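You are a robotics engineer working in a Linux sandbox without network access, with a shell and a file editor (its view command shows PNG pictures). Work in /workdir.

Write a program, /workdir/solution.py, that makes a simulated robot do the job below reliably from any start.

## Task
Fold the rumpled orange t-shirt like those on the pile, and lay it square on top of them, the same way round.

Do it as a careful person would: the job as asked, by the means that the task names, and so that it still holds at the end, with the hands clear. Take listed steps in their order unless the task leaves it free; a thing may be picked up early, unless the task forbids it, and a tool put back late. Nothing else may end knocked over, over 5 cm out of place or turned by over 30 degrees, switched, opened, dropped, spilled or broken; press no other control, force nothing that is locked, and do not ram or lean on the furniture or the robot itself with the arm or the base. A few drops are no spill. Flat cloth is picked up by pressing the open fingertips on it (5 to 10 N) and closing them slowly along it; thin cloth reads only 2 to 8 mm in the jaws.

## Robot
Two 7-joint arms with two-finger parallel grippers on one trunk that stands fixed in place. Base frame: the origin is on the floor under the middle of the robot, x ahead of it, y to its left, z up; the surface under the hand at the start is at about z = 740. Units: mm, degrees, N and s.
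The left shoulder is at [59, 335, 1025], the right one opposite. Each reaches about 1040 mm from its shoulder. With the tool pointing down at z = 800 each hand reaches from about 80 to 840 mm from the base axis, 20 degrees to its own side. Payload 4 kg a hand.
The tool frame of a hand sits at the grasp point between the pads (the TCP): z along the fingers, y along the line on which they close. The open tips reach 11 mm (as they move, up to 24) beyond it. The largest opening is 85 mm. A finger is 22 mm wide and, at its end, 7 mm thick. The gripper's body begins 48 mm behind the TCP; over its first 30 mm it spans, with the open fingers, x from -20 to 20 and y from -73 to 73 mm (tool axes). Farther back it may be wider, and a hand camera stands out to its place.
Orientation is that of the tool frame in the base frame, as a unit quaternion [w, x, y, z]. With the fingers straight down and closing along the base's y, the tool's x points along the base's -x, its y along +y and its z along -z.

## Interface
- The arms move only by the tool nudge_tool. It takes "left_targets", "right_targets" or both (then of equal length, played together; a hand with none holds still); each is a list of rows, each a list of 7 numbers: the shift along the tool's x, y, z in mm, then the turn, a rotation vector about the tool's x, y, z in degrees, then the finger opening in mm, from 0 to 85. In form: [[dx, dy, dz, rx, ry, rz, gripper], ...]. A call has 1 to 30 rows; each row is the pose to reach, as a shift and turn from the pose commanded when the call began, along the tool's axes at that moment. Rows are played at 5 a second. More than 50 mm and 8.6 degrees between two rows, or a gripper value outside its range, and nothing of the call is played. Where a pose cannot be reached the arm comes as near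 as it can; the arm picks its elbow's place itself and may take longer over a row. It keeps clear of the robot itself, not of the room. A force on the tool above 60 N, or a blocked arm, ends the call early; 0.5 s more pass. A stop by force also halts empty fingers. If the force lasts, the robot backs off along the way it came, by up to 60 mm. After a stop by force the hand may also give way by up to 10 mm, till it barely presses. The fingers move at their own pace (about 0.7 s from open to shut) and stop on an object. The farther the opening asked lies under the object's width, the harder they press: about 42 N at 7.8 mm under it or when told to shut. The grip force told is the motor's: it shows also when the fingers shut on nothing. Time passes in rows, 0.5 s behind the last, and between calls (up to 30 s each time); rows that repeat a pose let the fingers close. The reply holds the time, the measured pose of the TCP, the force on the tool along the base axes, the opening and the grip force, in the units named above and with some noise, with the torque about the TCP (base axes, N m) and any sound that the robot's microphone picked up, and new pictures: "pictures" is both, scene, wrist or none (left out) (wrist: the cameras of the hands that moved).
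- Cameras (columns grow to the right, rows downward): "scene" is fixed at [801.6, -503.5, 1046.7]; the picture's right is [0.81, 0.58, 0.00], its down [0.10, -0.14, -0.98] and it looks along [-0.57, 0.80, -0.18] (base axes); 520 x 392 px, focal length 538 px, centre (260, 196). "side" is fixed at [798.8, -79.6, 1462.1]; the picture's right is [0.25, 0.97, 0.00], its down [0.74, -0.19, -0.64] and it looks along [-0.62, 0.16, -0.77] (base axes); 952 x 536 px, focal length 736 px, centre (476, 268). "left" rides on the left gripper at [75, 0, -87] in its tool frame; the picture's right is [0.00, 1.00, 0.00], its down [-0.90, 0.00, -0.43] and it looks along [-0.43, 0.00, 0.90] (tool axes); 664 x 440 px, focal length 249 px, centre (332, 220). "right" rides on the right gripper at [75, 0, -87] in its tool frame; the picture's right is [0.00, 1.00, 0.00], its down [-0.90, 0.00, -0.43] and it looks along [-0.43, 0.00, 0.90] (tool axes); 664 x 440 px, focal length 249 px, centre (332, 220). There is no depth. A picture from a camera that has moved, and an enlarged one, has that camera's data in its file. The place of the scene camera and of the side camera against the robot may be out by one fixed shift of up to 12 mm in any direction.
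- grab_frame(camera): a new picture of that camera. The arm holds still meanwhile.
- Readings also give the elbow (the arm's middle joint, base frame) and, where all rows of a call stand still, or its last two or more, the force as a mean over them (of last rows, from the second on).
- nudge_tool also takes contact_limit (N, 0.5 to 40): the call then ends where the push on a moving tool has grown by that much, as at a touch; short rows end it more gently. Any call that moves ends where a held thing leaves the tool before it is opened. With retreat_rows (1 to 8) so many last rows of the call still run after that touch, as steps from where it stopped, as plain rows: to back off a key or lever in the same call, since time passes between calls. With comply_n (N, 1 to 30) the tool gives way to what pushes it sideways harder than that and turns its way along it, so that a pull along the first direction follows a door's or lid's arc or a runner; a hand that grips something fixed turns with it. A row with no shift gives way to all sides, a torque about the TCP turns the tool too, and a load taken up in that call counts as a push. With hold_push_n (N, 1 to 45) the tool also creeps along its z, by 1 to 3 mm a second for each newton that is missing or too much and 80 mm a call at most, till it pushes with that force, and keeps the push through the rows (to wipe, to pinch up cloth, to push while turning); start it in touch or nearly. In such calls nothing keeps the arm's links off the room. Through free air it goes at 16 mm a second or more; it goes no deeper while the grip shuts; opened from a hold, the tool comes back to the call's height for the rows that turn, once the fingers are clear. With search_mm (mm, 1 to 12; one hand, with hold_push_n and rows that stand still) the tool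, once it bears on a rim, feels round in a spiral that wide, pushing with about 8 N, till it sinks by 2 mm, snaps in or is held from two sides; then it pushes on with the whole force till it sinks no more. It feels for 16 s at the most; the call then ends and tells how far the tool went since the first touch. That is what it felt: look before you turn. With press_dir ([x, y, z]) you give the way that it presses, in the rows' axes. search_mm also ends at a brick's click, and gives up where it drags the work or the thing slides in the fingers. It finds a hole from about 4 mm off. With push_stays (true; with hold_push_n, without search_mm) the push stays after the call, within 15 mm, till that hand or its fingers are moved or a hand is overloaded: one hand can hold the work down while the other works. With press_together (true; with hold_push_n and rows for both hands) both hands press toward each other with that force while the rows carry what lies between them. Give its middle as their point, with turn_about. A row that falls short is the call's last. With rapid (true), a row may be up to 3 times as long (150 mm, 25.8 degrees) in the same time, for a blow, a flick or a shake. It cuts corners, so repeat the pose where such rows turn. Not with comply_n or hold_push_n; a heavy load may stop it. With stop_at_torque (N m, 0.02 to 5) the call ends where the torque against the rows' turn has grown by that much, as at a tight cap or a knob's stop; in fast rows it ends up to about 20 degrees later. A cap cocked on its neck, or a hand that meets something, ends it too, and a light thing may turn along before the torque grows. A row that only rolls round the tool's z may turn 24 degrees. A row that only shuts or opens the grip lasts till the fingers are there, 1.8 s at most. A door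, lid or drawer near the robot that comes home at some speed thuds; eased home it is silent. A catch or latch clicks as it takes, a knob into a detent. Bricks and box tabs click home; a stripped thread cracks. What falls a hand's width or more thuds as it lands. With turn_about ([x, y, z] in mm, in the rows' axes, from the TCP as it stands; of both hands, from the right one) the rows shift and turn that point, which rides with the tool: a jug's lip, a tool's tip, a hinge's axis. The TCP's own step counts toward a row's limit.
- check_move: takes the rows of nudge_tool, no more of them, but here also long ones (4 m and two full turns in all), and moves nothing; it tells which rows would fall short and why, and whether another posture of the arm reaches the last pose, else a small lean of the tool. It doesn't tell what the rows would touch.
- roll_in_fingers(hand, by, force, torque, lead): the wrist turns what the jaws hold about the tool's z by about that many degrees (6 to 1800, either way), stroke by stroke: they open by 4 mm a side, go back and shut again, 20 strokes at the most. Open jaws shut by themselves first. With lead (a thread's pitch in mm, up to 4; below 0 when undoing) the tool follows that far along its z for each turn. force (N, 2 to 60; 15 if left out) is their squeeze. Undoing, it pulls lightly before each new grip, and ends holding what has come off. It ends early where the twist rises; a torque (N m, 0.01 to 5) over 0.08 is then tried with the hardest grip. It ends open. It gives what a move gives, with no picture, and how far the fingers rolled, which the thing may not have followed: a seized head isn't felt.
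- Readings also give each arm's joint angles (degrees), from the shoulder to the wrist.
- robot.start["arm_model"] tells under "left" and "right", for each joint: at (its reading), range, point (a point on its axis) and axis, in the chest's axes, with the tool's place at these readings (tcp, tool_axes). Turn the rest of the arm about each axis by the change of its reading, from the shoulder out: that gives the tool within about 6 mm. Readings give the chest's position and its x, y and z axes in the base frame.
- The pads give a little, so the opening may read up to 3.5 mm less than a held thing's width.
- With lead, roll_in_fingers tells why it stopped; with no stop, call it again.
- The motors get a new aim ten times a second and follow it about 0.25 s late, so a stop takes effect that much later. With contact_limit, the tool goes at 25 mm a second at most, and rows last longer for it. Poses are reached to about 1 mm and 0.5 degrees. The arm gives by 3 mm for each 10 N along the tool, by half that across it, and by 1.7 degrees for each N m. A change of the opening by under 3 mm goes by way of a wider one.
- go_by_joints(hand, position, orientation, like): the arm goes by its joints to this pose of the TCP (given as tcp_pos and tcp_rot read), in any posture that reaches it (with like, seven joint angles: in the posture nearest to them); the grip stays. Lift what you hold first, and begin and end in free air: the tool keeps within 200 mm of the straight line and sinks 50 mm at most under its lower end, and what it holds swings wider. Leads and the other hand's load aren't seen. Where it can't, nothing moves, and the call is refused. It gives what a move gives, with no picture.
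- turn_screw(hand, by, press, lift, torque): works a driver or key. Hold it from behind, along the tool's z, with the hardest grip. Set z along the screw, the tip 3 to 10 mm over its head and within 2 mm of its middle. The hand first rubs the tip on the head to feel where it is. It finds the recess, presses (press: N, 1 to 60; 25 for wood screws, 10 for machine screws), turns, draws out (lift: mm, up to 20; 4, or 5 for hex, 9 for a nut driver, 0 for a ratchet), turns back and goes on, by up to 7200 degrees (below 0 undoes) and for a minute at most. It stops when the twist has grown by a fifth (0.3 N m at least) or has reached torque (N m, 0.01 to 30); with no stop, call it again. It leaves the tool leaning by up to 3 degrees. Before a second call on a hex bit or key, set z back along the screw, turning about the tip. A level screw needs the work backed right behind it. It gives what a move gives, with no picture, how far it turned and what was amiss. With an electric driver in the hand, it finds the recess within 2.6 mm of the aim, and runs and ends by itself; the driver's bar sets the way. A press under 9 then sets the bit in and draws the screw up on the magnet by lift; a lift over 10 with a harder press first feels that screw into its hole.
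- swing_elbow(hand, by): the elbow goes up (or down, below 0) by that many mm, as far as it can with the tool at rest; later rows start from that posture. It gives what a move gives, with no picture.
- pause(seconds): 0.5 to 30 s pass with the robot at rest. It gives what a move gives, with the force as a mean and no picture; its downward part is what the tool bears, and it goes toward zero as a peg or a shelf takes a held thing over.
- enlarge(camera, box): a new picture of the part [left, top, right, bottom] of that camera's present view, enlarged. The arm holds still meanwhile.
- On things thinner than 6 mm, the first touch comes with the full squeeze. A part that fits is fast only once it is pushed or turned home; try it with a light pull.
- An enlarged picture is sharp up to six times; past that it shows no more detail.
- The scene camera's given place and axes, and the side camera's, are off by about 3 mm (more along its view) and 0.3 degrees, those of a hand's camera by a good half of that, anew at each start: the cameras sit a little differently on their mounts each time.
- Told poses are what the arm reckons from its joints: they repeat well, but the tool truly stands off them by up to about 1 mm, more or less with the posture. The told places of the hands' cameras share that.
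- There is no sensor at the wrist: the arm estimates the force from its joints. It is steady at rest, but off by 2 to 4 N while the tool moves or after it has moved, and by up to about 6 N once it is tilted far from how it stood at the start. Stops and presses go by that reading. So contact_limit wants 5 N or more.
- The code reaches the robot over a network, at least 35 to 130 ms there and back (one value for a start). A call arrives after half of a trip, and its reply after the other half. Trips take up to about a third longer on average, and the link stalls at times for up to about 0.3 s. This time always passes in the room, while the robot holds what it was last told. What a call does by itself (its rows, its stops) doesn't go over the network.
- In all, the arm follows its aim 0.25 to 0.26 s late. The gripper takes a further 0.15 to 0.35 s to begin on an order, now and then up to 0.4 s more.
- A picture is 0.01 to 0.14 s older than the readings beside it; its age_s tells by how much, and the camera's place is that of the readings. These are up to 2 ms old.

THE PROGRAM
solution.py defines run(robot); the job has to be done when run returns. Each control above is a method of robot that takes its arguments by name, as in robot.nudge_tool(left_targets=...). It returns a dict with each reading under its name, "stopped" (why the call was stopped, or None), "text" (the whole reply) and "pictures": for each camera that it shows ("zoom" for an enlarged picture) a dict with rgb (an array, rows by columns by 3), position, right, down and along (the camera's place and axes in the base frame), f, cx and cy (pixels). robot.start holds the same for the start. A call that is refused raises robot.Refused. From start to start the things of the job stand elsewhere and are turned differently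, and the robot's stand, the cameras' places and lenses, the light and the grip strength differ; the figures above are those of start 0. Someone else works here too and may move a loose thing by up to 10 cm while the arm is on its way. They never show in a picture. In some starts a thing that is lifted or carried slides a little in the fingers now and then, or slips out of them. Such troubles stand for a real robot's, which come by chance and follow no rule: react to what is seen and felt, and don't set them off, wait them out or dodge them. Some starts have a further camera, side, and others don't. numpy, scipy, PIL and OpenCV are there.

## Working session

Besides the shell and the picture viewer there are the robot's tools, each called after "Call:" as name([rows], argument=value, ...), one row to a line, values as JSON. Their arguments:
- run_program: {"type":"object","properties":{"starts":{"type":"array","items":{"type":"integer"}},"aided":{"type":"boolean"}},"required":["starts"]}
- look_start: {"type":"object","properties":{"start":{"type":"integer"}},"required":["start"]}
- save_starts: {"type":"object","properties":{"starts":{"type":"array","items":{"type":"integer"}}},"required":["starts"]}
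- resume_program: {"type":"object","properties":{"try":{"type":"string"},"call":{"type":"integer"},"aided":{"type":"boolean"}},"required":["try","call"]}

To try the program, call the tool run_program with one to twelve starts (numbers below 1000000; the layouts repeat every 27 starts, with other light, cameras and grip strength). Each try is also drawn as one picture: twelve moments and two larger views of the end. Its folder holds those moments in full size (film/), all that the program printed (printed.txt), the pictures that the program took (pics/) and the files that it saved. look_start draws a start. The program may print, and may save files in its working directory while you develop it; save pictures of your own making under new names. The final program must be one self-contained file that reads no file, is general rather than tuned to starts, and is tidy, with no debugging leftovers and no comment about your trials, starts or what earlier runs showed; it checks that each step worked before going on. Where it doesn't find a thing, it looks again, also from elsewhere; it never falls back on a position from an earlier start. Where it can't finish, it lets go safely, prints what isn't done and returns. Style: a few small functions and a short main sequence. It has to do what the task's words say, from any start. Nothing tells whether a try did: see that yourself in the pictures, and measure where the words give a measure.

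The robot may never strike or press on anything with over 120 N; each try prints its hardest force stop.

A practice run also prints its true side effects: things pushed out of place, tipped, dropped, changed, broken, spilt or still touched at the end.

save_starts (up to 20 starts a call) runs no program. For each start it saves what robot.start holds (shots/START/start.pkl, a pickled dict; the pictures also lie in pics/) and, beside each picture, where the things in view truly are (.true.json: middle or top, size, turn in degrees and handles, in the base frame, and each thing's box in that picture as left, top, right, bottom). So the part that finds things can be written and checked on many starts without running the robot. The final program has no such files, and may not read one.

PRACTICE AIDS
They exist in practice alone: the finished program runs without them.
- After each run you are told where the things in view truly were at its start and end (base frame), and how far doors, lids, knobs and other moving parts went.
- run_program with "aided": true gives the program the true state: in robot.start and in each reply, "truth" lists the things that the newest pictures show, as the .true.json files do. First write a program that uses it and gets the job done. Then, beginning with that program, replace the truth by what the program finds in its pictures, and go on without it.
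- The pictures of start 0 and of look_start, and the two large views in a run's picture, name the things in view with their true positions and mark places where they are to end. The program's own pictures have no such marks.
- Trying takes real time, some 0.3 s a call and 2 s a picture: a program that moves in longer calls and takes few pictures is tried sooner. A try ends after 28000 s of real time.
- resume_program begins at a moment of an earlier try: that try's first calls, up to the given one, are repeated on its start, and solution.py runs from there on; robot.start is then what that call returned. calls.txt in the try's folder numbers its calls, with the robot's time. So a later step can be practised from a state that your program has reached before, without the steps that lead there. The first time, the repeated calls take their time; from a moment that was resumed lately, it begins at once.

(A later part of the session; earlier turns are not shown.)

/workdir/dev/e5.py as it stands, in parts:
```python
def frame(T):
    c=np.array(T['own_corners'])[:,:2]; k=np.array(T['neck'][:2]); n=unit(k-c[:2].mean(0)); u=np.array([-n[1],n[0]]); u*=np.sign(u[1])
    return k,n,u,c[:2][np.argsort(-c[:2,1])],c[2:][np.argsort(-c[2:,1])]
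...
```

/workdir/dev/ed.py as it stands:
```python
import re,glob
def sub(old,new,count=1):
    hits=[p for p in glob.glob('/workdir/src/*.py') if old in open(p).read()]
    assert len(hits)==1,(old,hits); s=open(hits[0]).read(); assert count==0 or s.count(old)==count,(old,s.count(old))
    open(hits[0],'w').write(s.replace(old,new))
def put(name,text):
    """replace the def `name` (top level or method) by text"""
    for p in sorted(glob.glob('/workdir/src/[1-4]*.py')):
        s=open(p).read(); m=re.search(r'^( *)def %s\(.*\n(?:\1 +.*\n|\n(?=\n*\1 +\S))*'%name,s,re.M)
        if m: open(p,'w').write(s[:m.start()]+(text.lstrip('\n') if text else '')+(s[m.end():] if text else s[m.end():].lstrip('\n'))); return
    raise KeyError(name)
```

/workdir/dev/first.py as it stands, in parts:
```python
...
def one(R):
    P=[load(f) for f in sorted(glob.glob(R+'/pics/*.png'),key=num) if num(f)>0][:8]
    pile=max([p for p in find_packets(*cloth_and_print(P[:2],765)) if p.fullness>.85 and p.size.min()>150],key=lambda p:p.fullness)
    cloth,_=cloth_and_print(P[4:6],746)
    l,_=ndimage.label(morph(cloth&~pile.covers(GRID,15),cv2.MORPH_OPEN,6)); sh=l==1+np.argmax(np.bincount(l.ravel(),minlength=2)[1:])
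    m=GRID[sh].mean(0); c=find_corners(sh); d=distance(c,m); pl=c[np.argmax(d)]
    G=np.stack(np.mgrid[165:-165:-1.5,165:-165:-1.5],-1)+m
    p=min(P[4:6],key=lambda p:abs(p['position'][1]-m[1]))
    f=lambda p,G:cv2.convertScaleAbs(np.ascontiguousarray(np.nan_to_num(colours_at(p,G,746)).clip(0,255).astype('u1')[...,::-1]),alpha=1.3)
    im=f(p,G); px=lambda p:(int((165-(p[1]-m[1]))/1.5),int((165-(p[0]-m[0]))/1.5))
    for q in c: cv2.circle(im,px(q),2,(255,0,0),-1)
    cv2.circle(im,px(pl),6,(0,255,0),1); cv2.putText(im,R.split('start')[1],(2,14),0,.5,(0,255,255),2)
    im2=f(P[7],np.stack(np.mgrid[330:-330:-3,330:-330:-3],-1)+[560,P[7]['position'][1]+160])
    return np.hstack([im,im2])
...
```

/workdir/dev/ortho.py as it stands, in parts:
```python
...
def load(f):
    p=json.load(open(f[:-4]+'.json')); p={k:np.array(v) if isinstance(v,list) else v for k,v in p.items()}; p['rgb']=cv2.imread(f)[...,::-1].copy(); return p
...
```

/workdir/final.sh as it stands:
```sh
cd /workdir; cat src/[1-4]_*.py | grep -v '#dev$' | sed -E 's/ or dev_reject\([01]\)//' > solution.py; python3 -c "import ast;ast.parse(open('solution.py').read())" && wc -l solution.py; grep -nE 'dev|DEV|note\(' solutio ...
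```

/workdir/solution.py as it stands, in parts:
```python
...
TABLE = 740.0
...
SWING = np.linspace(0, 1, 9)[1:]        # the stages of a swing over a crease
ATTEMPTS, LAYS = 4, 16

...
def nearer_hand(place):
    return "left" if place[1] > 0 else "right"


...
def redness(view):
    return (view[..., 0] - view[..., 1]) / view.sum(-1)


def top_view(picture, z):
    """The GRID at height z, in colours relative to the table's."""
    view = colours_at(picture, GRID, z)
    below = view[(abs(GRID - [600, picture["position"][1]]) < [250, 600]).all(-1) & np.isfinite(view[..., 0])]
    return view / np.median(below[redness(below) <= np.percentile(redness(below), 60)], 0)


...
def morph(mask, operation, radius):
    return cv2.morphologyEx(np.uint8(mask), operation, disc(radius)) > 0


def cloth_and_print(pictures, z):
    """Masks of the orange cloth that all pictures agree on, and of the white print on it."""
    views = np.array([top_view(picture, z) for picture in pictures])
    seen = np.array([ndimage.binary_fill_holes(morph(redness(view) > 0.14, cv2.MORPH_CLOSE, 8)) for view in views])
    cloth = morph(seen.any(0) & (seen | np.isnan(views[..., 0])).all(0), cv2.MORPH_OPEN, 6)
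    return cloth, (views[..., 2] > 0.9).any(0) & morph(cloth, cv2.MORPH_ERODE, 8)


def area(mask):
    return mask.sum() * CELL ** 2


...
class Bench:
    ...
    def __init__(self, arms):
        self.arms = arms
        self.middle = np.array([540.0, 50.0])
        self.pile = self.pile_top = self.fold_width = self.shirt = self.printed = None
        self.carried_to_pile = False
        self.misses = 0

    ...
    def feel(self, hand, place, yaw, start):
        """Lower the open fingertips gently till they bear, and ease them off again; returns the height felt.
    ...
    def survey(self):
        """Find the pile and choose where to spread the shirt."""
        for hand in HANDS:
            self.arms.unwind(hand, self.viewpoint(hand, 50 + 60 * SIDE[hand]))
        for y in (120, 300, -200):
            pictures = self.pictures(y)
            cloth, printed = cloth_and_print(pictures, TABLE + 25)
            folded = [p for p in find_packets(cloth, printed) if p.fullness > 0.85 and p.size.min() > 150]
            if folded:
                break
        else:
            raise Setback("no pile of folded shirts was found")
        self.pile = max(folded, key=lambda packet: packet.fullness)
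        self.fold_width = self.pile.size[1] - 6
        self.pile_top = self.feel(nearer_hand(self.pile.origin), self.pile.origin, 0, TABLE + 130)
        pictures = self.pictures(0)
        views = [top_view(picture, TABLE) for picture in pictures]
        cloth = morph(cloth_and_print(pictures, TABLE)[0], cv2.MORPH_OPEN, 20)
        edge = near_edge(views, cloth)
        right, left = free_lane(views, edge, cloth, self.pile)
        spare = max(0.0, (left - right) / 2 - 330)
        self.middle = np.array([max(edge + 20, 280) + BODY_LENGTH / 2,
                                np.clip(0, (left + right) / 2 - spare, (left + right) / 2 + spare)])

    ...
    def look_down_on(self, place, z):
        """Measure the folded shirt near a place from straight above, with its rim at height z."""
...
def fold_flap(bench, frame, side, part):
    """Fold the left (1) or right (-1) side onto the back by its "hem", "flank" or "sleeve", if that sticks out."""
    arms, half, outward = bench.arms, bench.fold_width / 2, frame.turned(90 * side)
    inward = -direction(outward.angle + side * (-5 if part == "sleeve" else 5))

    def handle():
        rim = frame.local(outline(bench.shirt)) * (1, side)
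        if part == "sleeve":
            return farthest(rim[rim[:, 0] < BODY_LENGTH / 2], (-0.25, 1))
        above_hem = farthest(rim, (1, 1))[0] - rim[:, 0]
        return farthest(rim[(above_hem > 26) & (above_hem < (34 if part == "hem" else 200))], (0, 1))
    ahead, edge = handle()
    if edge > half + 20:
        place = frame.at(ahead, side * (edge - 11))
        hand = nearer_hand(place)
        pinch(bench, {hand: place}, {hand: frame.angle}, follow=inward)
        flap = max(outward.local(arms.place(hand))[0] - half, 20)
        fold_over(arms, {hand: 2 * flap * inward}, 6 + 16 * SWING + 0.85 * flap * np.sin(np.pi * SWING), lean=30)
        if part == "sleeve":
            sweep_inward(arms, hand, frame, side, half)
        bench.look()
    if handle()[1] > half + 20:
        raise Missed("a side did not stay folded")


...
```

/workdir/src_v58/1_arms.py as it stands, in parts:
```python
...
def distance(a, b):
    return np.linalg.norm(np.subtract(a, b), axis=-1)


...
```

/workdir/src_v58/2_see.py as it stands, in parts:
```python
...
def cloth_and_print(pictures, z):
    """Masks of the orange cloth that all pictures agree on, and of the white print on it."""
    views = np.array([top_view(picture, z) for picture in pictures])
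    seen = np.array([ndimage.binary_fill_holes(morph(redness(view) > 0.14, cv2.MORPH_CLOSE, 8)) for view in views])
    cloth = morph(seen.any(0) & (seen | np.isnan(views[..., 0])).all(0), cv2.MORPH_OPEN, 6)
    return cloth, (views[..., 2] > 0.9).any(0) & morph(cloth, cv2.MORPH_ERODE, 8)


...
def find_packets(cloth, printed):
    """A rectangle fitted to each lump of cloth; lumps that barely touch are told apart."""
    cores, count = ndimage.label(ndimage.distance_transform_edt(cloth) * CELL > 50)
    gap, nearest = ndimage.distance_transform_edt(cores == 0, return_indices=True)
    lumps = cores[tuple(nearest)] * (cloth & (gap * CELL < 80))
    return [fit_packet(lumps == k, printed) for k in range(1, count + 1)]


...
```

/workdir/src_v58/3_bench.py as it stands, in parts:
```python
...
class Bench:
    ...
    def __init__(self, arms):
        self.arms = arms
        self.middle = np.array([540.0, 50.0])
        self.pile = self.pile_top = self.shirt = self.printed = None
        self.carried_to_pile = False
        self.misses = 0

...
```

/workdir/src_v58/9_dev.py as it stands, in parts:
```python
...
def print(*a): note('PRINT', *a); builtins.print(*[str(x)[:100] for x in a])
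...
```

View /workdir/v/b.png

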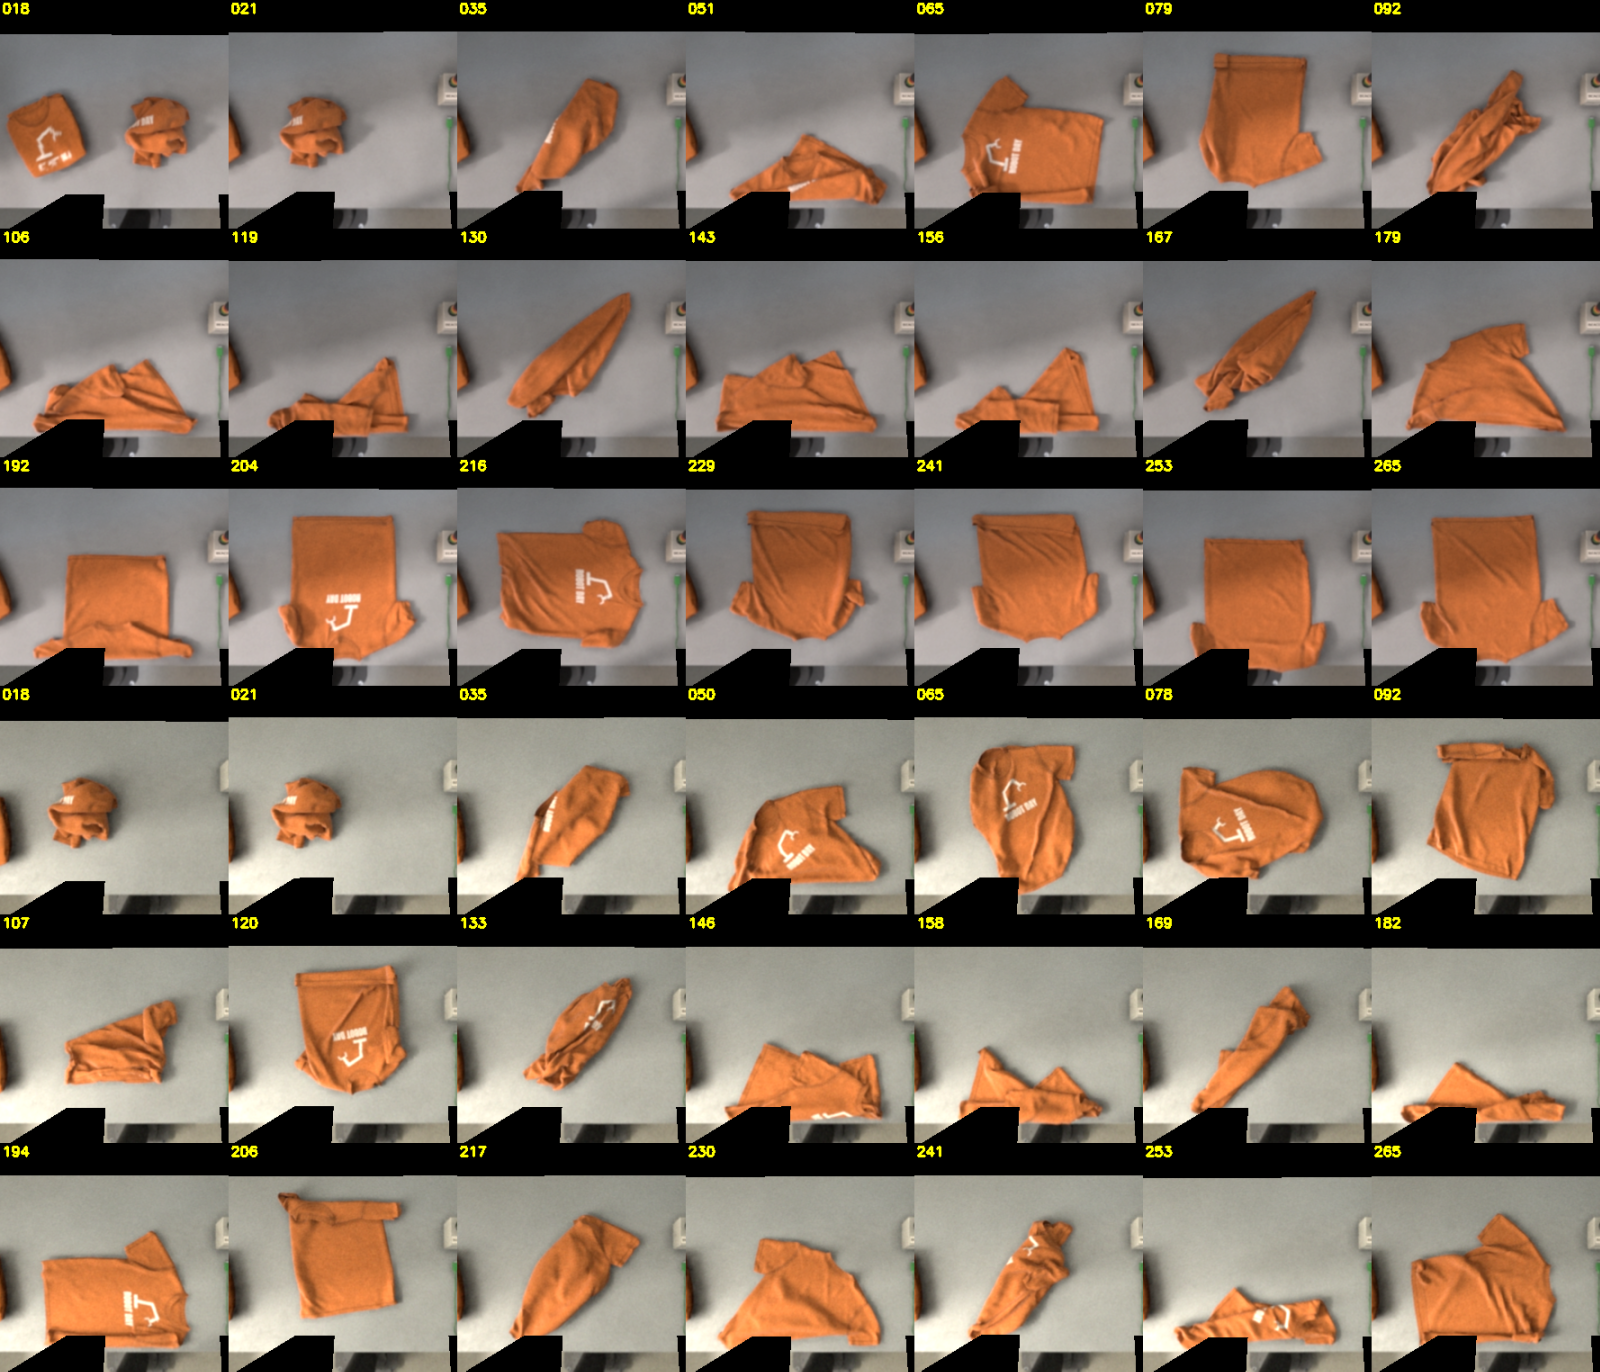

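View /workdir/runs/064_start56703/film.png

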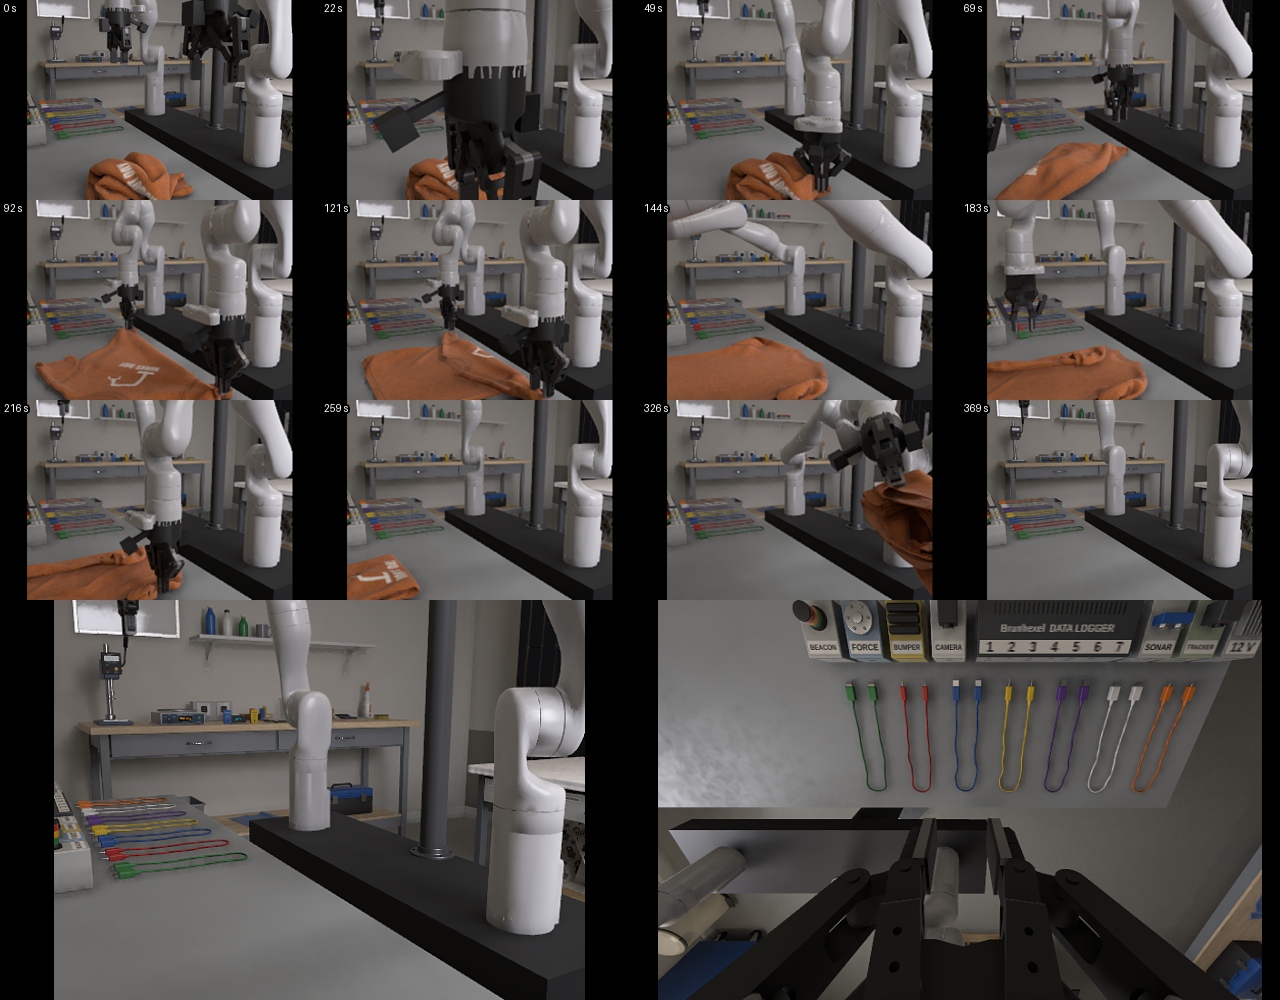

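```bash
cd /workdir && python3 - <<'E'
s=open('dev/first.py').read()
s=s.replace("""[:8]
    pile=max([p for p in find_packets(*cloth_and_print(P[:2],765)) if p.fullness>.85 and p.size.min()>150],key=lambda p:p.fullness)""","""[:12]
    while not (F:=[p for p in find_packets(*cloth_and_print(P[:2],765)) if p.fullness>.85 and p.size.min()>150]):
        print(R,'looked again',[(p.size,round(p.fullness,2)) for p in find_packets(*cloth_and_print(P[:2],765))]); P=P[2:]
    pile=max(F,key=lambda p:p.fullness)""")
s+="""
R='runs/064_start56703'; fs=sorted(glob.glob(R+'/pics/*.png'),key=num)[-3:]
for f,z in zip(fs,(775,752,795)):
    p=load(f); q=min(find_packets(*cloth_and_print([p],z)),key=lambda q:distance(q.origin,p['position'][:2])); print(f,q.origin,q.size)
cv2.imwrite('v/c.png',cv2.resize(np.hstack([cv2.imread(f)[60:250,240:430] for f in fs]),None,fx=2.5,fy=2.5,interpolation=cv2.INTER_CUBIC))
"""
open('dev/first.py','w').write(s)
E
python3 dev/first.py
```

```text
runs/064_start70211 looked again [(array([218., 182.]), np.float64(0.7)), (array([227., 209.]), np.float64(0.84))]
runs/064_start70211 looked again [(array([202., 125.]), np.float64(0.88)), (array([207., 186.]), np.float64(0.7)), (array([117., 118.]), np.float64(0.86)), (array([106.,  87.]), np.float64(0.86))]
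runs/064_start56703/pics/160_left.png [540. 625.] [230. 204.]
runs/064_start56703/pics/162_left.png [639. 202.] [238. 210.]
runs/064_start56703/pics/191_left.png [538. 624.] [224. 205.]
```

View /workdir/v/b.png

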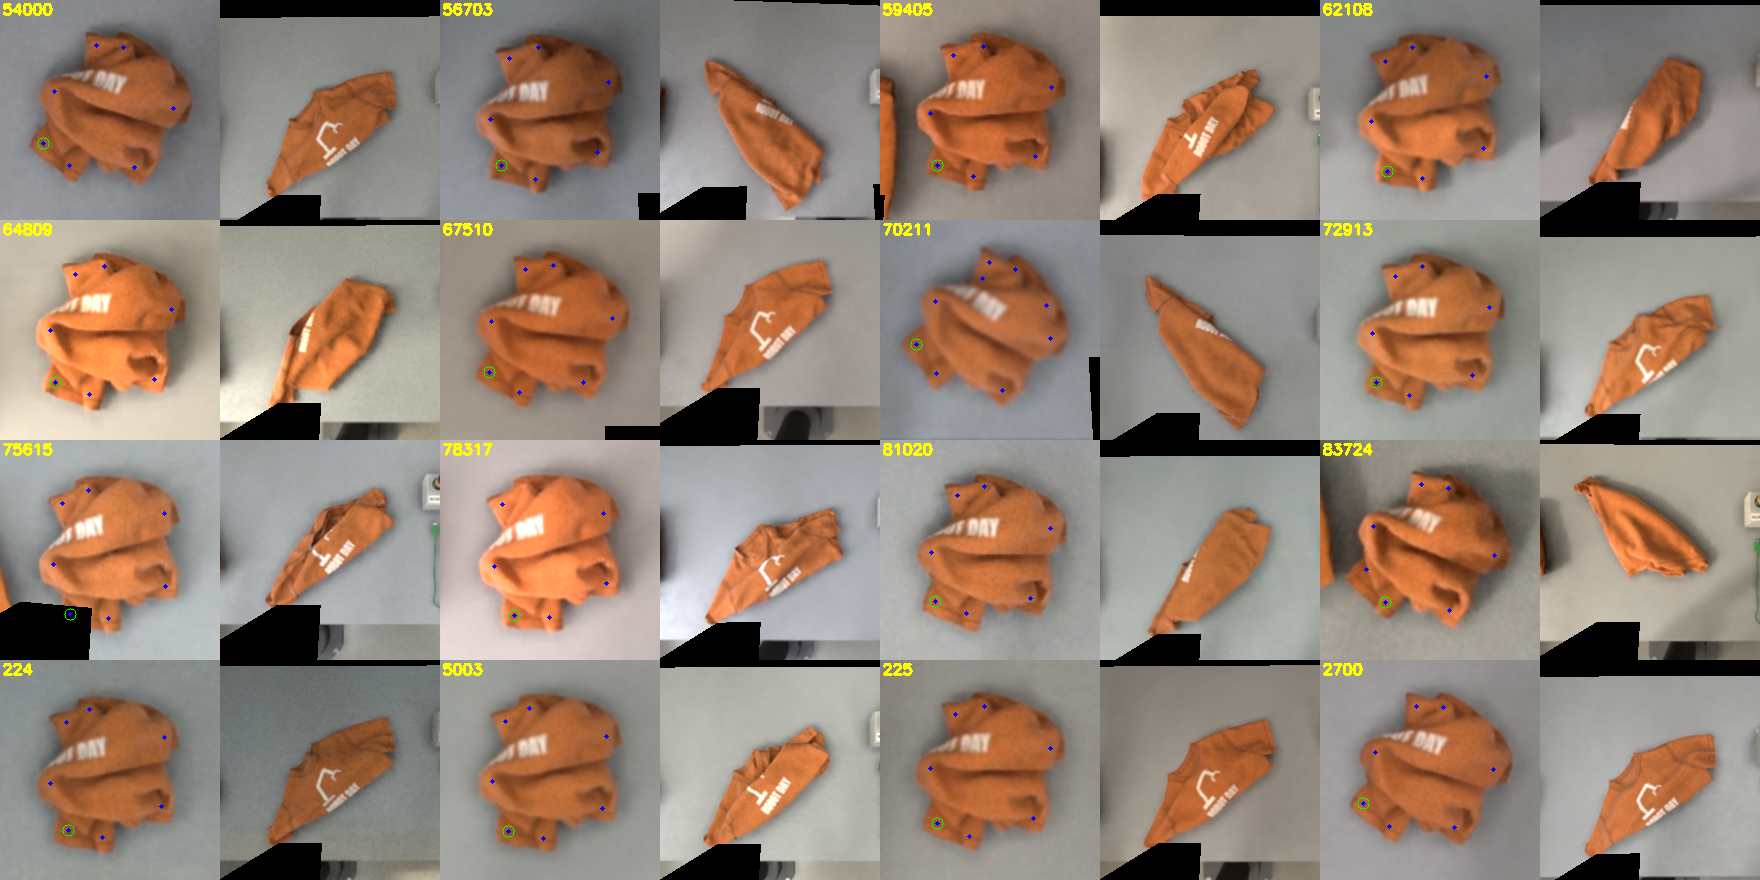

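View /workdir/v/c.png

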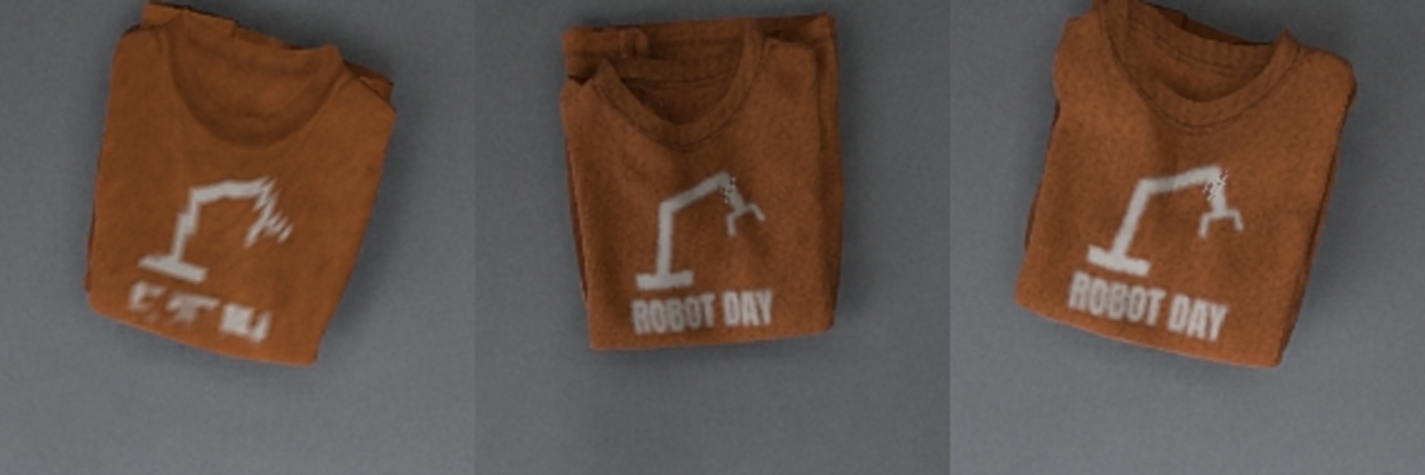

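```bash
cd /workdir && cat > dev/surv.py <<'E'
import sys,glob; sys.path.insert(0,'dev')
from ortho import load
exec(open('solution.py').read())
np.set_printoptions(precision=2,suppress=True)
num=lambda f:int(f.split('/')[-1].split('_')[0])
R='runs/064_start70211'
P=[load(f) for f in sorted(glob.glob(R+'/pics/*.png'),key=num) if num(f)>0][:6]
rows=[]
for k in (0,2,4):
    c,pr=cloth_and_print(P[k:k+2],765); row=[]
    for p in P[k:k+2]:
        v=top_view(p,765); row.append(np.nan_to_num(v*130).clip(0,255).astype('u1')[...,::-1])
        r=np.nan_to_num(redness(v)); row.append(np.dstack([np.uint8(r>.14)*255,np.uint8((r*800).clip(0,255)),np.uint8((r*800).clip(0,255))]))
    row.append(np.dstack([np.uint8(c)*255]*3))
    rows.append(np.hstack([x[::-1,::-1][150:420,120:480] for x in row]))
    print([(q.origin,q.size,round(q.fullness,3)) for q in find_packets(c,pr)])
cv2.imwrite('v/b.png',np.vstack(rows))
E
python3 dev/surv.py; sed -n 1,20p runs/064_start70211/calls.txt | tr '\n' ';'
```

```text
[(array([353.74, 140.89]), array([218.05, 181.71]), np.float64(0.703)), (array([389.34, 513.08]), array([227.08, 209.38]), np.float64(0.842))]
[(array([332.12, 505.5 ]), array([201.92, 124.85]), np.float64(0.878)), (array([360.87, 140.78]), array([207.04, 185.54]), np.float64(0.704)), (array([444.93, 558.47]), array([116.78, 117.72]), np.float64(0.856)), (array([452.4 , 455.79]), array([105.81,  87.44]), np.float64(0.865))]
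[(array([323.63, 149.95]), array([100.79, 140.55]), np.float64(0.734)), (array([388.23, 511.73]), array([232.28, 221.93]), np.float64(0.908)), (array([355.2 , 103.82]), array([81.19, 27.27]), np.float64(0.678)), (array([394.4,  75.2]), array([148.46,  77.75]), np.float64(0.773))]
1 8.1 s go_by_joints;2 17.6 s go_by_joints;3 18.7 s nudge_tool;4 18.8 s grab_frame;5 18.9 s grab_frame;6 21.3 s nudge_tool;7 21.3 s grab_frame;8 21.4 s grab_frame;9 24.9 s nudge_tool;10 24.9 s grab_frame;11 25.0 s grab_frame;12 28.8 s nudge_tool;13 30.7 s nudge_tool;14 35.8 s nudge_tool;15 36.9 s nudge_tool;16 39.3 s nudge_tool;17 42.3 s nudge_tool;18 42.4 s grab_frame;19 42.4 s grab_frame;20 44.0 s nudge_tool;
```

View /workdir/v/b.png

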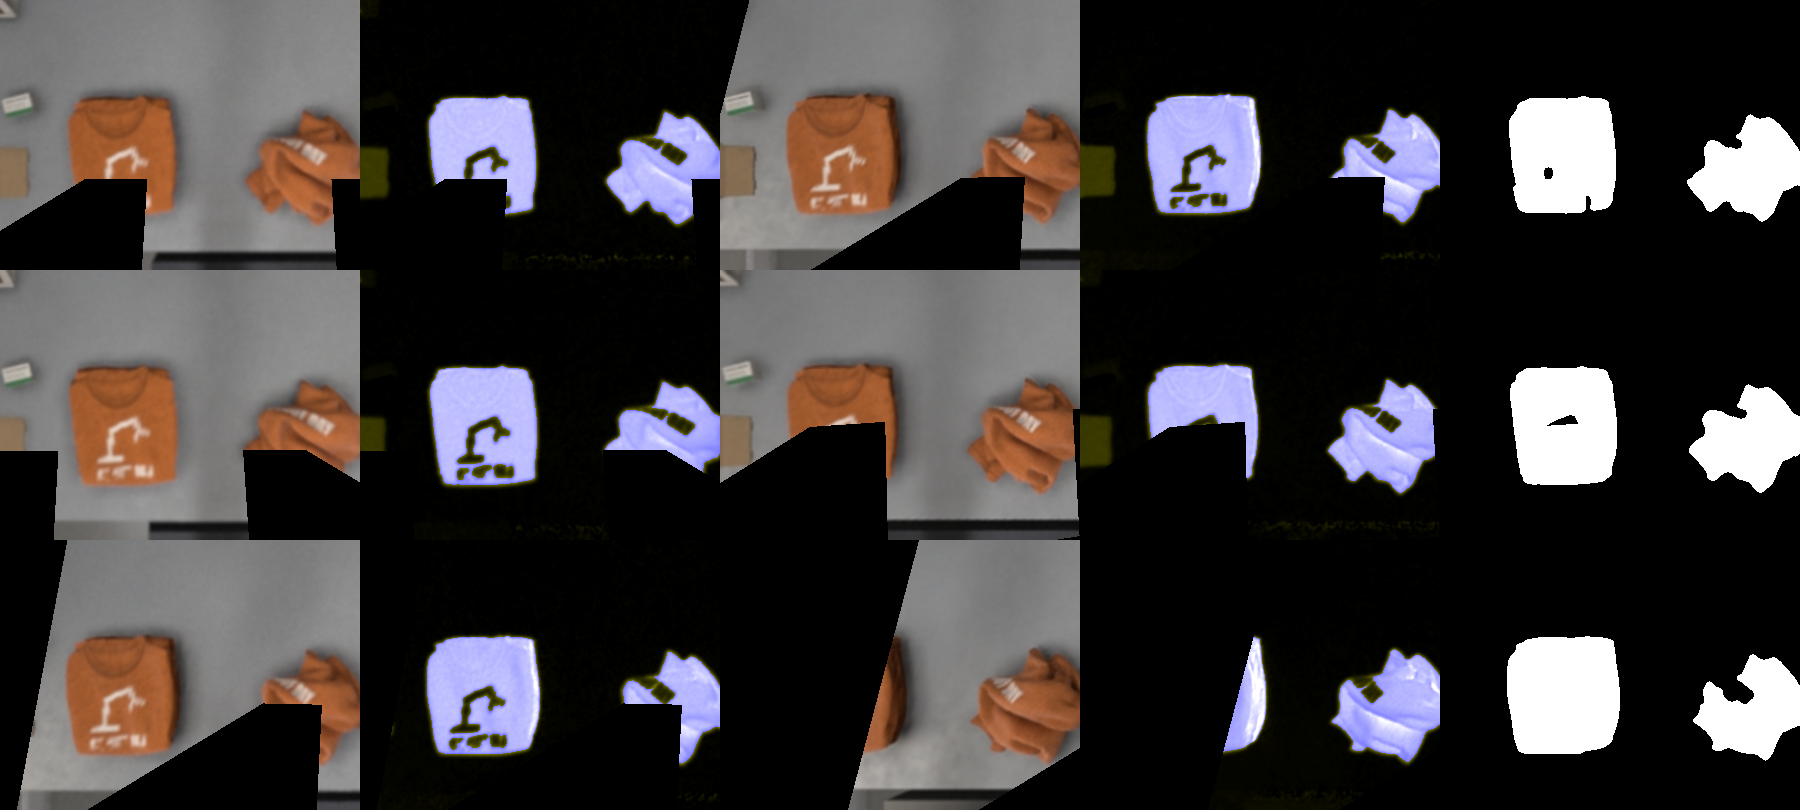

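```bash
cd /workdir && python3 - <<'E'
import sys; sys.path.insert(0,'dev')
from ed import *
sub("""    cloth = morph(seen.any(0) & (seen | np.isnan(views[..., 0])).all(0), cv2.MORPH_OPEN, 6)
""","""    agreed = seen.any(0) & (seen | np.isnan(views[..., 0])).all(0)
    cloth = morph(ndimage.binary_fill_holes(agreed), cv2.MORPH_OPEN, 6)
""")
sub("self.pile = self.pile_top = self.fold_width = self.shirt = self.printed = None","self.pile = self.pile_top = self.shirt = self.printed = None")
sub("""        self.pile = max(folded, key=lambda packet: packet.fullness)
        self.fold_width = self.pile.size[1] - 6
        self.pile_top = self.feel(nearer_hand(self.pile.origin), self.pile.origin, 0, TABLE + 130)
""","""        place = max(folded, key=lambda packet: packet.fullness).origin
        self.pile_top = self.feel(nearer_hand(place), place, 0, TABLE + 130)
        self.pile = self.look_down_on(place, self.pile_top - 5)
""")
sub("bench.fold_width / 2, frame.turned","bench.pile.size[1] / 2 - 1, frame.turned")
sub("ATTEMPTS, LAYS = 4, 16","ATTEMPTS, LAYS = 4, 24")
E
sh final.sh; diff solution.py solution_v64.py; cat > /tmp/t.py <<'E'
import sys,glob; sys.path.insert(0,'dev'); sys.path.insert(0,'.')
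from ortho import load
from multiprocessing import Pool
import solution as N, solution_v64 as O, numpy as np
np.set_printoptions(precision=0,suppress=True)
num=lambda f:int(f.split('/')[-1].split('_')[0])
def one(R):
    P=[(num(f),load(f)) for f in sorted(glob.glob(R+'/pics/*.png'),key=num) if num(f)>0]
    P=[p for p in P if p[1]['position'][2]>1300]
    pairs=[(a[0],[a[1],b[1]]) for a,b in zip(P[::2],P[1::2])]
    F=sorted([p for p in N.find_packets(*N.cloth_and_print(pairs[0][1],765)) if p.size.min()>150],key=lambda p:-p.fullness)
    d=[(n,int(N.area(N.cloth_and_print(pp,746)[0]^O.cloth_and_print(pp,746)[0]))) for n,pp in pairs[1:12]]
    return R[5:],F[0].fullness,F[1].fullness if len(F)>1 else 0,[x for x in d if x[1]]
Rs=sorted(sum((glob.glob(f'runs/{k}*') for k in ('054','058','059','060','062','064')),[]))
with Pool(4) as pool: r=pool.map(one,Rs,1)
print('pile fullness, lowest',sorted((round(float(x[1]),3),x[0]) for x in r)[:8]); print('runner-up, highest',sorted((round(float(x[2]),3),x[0]) for x in r)[-3:])
for x in r:
    if x[3]: print(x[0],x[3])
E
time python3 /tmp/t.py; rm -rf __pycache__
```

```text
868 solution.py
25c25
< ATTEMPTS, LAYS = 4, 24
---
> ATTEMPTS, LAYS = 4, 16
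258,259c258
<     agreed = seen.any(0) & (seen | np.isnan(views[..., 0])).all(0)
<     cloth = morph(ndimage.binary_fill_holes(agreed), cv2.MORPH_OPEN, 6)
---
>     cloth = morph(seen.any(0) & (seen | np.isnan(views[..., 0])).all(0), cv2.MORPH_OPEN, 6)
412c411
<         self.pile = self.pile_top = self.shirt = self.printed = None
---
>         self.pile = self.pile_top = self.fold_width = self.shirt = self.printed = None
461,463c460,462
<         place = max(folded, key=lambda packet: packet.fullness).origin
<         self.pile_top = self.feel(nearer_hand(place), place, 0, TABLE + 130)
<         self.pile = self.look_down_on(place, self.pile_top - 5)
---
>         self.pile = max(folded, key=lambda packet: packet.fullness)
>         self.fold_width = self.pile.size[1] - 6
>         self.pile_top = self.feel(nearer_hand(self.pile.origin), self.pile.origin, 0, TABLE + 130)
702c701
<     arms, half, outward = bench.arms, bench.pile.size[1] / 2 - 1, frame.turned(90 * side)
---
>     arms, half, outward = bench.arms, bench.fold_width / 2, frame.turned(90 * side)
pile fullness, lowest [(0.902, '058_start209'), (0.902, '062_start2700'), (0.902, '064_start54000'), (0.902, '064_start81020'), (0.903, '060_start333335'), (0.905, '054_start117'), (0.905, '058_start211'), (0.905, '062_start24321')]
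runner-up, highest [(0.759, '059_start225'), (0.77, '058_start218'), (0.785, '064_start78317')]
054_start114 [(46, 500)]
054_start119 [(14, 156), (18, 404), (31, 532), (46, 564), (60, 552), (74, 444), (85, 564), (98, 528), (109, 552), (122, 436), (133, 452)]
054_start120 [(46, 188)]
054_start121 [(14, 248), (17, 84), (31, 160), (46, 160), (61, 68), (75, 20), (86, 76), (99, 404), (110, 92), (123, 124), (133, 84)]
054_start122 [(18, 480), (32, 484), (47, 516), (62, 480), (73, 472), (86, 520), (97, 520), (111, 540), (124, 512)]
054_start123 [(18, 672), (31, 932), (47, 1332), (63, 1124), (74, 1060), (87, 1024), (98, 1072), (113, 1032), (125, 1008)]
054_start125 [(47, 404)]
058_start207 [(16, 884)]
058_start208 [(19, 404), (33, 284), (48, 364), (63, 228), (74, 320), (88, 444), (99, 252), (112, 452), (122, 228), (133, 304)]
058_start209 [(62, 80)]
058_start211 [(16, 528), (48, 328)]
058_start212 [(48, 12)]
058_start213 [(63, 868)]
058_start214 [(48, 588)]
058_start215 [(62, 188)]
058_start217 [(16, 476), (19, 804), (33, 712), (48, 872), (63, 760), (74, 860), (88, 804), (99, 716), (112, 768), (123, 812)]
059_start219 [(16, 300), (48, 16), (62, 224)]
059_start221 [(16, 824), (19, 272), (33, 412), (49, 384), (63, 400), (77, 316), (88, 488), (101, 476), (111, 96), (124, 448), (134, 424)]
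059_start223 [(48, 104)]
059_start226 [(48, 136)]
059_start227 [(15, 120), (19, 332), (32, 568), (47, 548), (61, 524), (75, 524), (86, 524), (99, 540), (110, 468), (123, 396), (133, 472)]
059_start228 [(48, 280)]
059_start229 [(16, 360), (19, 176), (33, 100), (49, 420), (64, 36), (75, 84), (88, 312), (99, 276), (112, 116), (122, 196)]
059_start230 [(19, 552), (33, 520), (49, 560), (63, 520), (74, 584), (88, 556), (99, 628), (114, 388), (126, 532)]
060_start120909 [(16, 288), (62, 584)]
060_start17041 [(46, 72)]
060_start231 [(19, 840), (33, 1128), (49, 1120), (63, 1168), (74, 1024), (87, 1020), (98, 1016), (112, 1056), (123, 988)]
060_start30218 [(16, 564), (19, 428), (32, 540), (47, 744), (61, 452), (72, 528), (86, 356), (97, 372), (110, 436), (120, 432)]
060_start480126 [(48, 136)]
060_start702254 [(15, 128), (19, 584), (32, 560), (47, 548), (61, 524), (75, 480), (86, 532), (99, 564), (110, 552), (123, 464), (134, 504)]
060_start911873 [(63, 476)]
062_start16214 [(19, 468), (33, 520), (48, 544), (62, 608), (73, 480), (87, 452), (98, 560), (113, 500), (124, 500)]
062_start18918 [(16, 696)]
062_start21619 [(19, 260), (33, 308), (49, 260), (63, 212), (74, 276), (87, 308), (98, 248), (111, 288), (122, 300)]
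062_start27023 [(48, 144)]
062_start32426 [(46, 24), (62, 168)]
062_start5401 [(16, 452), (19, 636), (33, 716), (48, 1268), (62, 616), (74, 768), (87, 760), (98, 696), (111, 708), (122, 712)]
064_start56703 [(17, 824), (64, 36)]
064_start59405 [(17, 752), (20, 368), (33, 404), (47, 464), (63, 340), (74, 408), (88, 324), (99, 264), (112, 340), (123, 424)]
064_start62108 [(50, 996)]
064_start67510 [(49, 64)]
064_start70211 [(9, 748), (24, 156), (27, 272), (41, 520), (56, 560), (71, 624), (85, 476), (96, 604), (109, 564), (119, 568)]
064_start72913 [(17, 324), (20, 140), (34, 256), (49, 300), (63, 124), (74, 420), (88, 396), (99, 180), (112, 128), (123, 60)]
064_start75615 [(20, 1056), (34, 988), (49, 976), (63, 1084), (74, 1080), (88, 980), (99, 1004), (112, 908), (123, 968)]
064_start83724 [(62, 212)]
real	1m39.560s
user	2m55.287s
sys	0m21.950s
```

```bash
cd /workdir && cp solution.py solution_v65.py && python3 -c "import ast;ast.parse(open('solution.py').read())" && diff solution_v64.py solution.py; wc -l solution.py
```

```text
25c25
< ATTEMPTS, LAYS = 4, 16
---
> ATTEMPTS, LAYS = 4, 24
258c258,259
<     cloth = morph(seen.any(0) & (seen | np.isnan(views[..., 0])).all(0), cv2.MORPH_OPEN, 6)
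---
>     agreed = seen.any(0) & (seen | np.isnan(views[..., 0])).all(0)
>     cloth = morph(ndimage.binary_fill_holes(agreed), cv2.MORPH_OPEN, 6)
411c412
<         self.pile = self.pile_top = self.fold_width = self.shirt = self.printed = None
---
>         self.pile = self.pile_top = self.shirt = self.printed = None
460,462c461,463
<         self.pile = max(folded, key=lambda packet: packet.fullness)
<         self.fold_width = self.pile.size[1] - 6
<         self.pile_top = self.feel(nearer_hand(self.pile.origin), self.pile.origin, 0, TABLE + 130)
---
>         place = max(folded, key=lambda packet: packet.fullness).origin
>         self.pile_top = self.feel(nearer_hand(place), place, 0, TABLE + 130)
>         self.pile = self.look_down_on(place, self.pile_top - 5)
701c702
<     arms, half, outward = bench.arms, bench.fold_width / 2, frame.turned(90 * side)
---
>     arms, half, outward = bench.arms, bench.pile.size[1] / 2 - 1, frame.turned(90 * side)
868 solution.py
```

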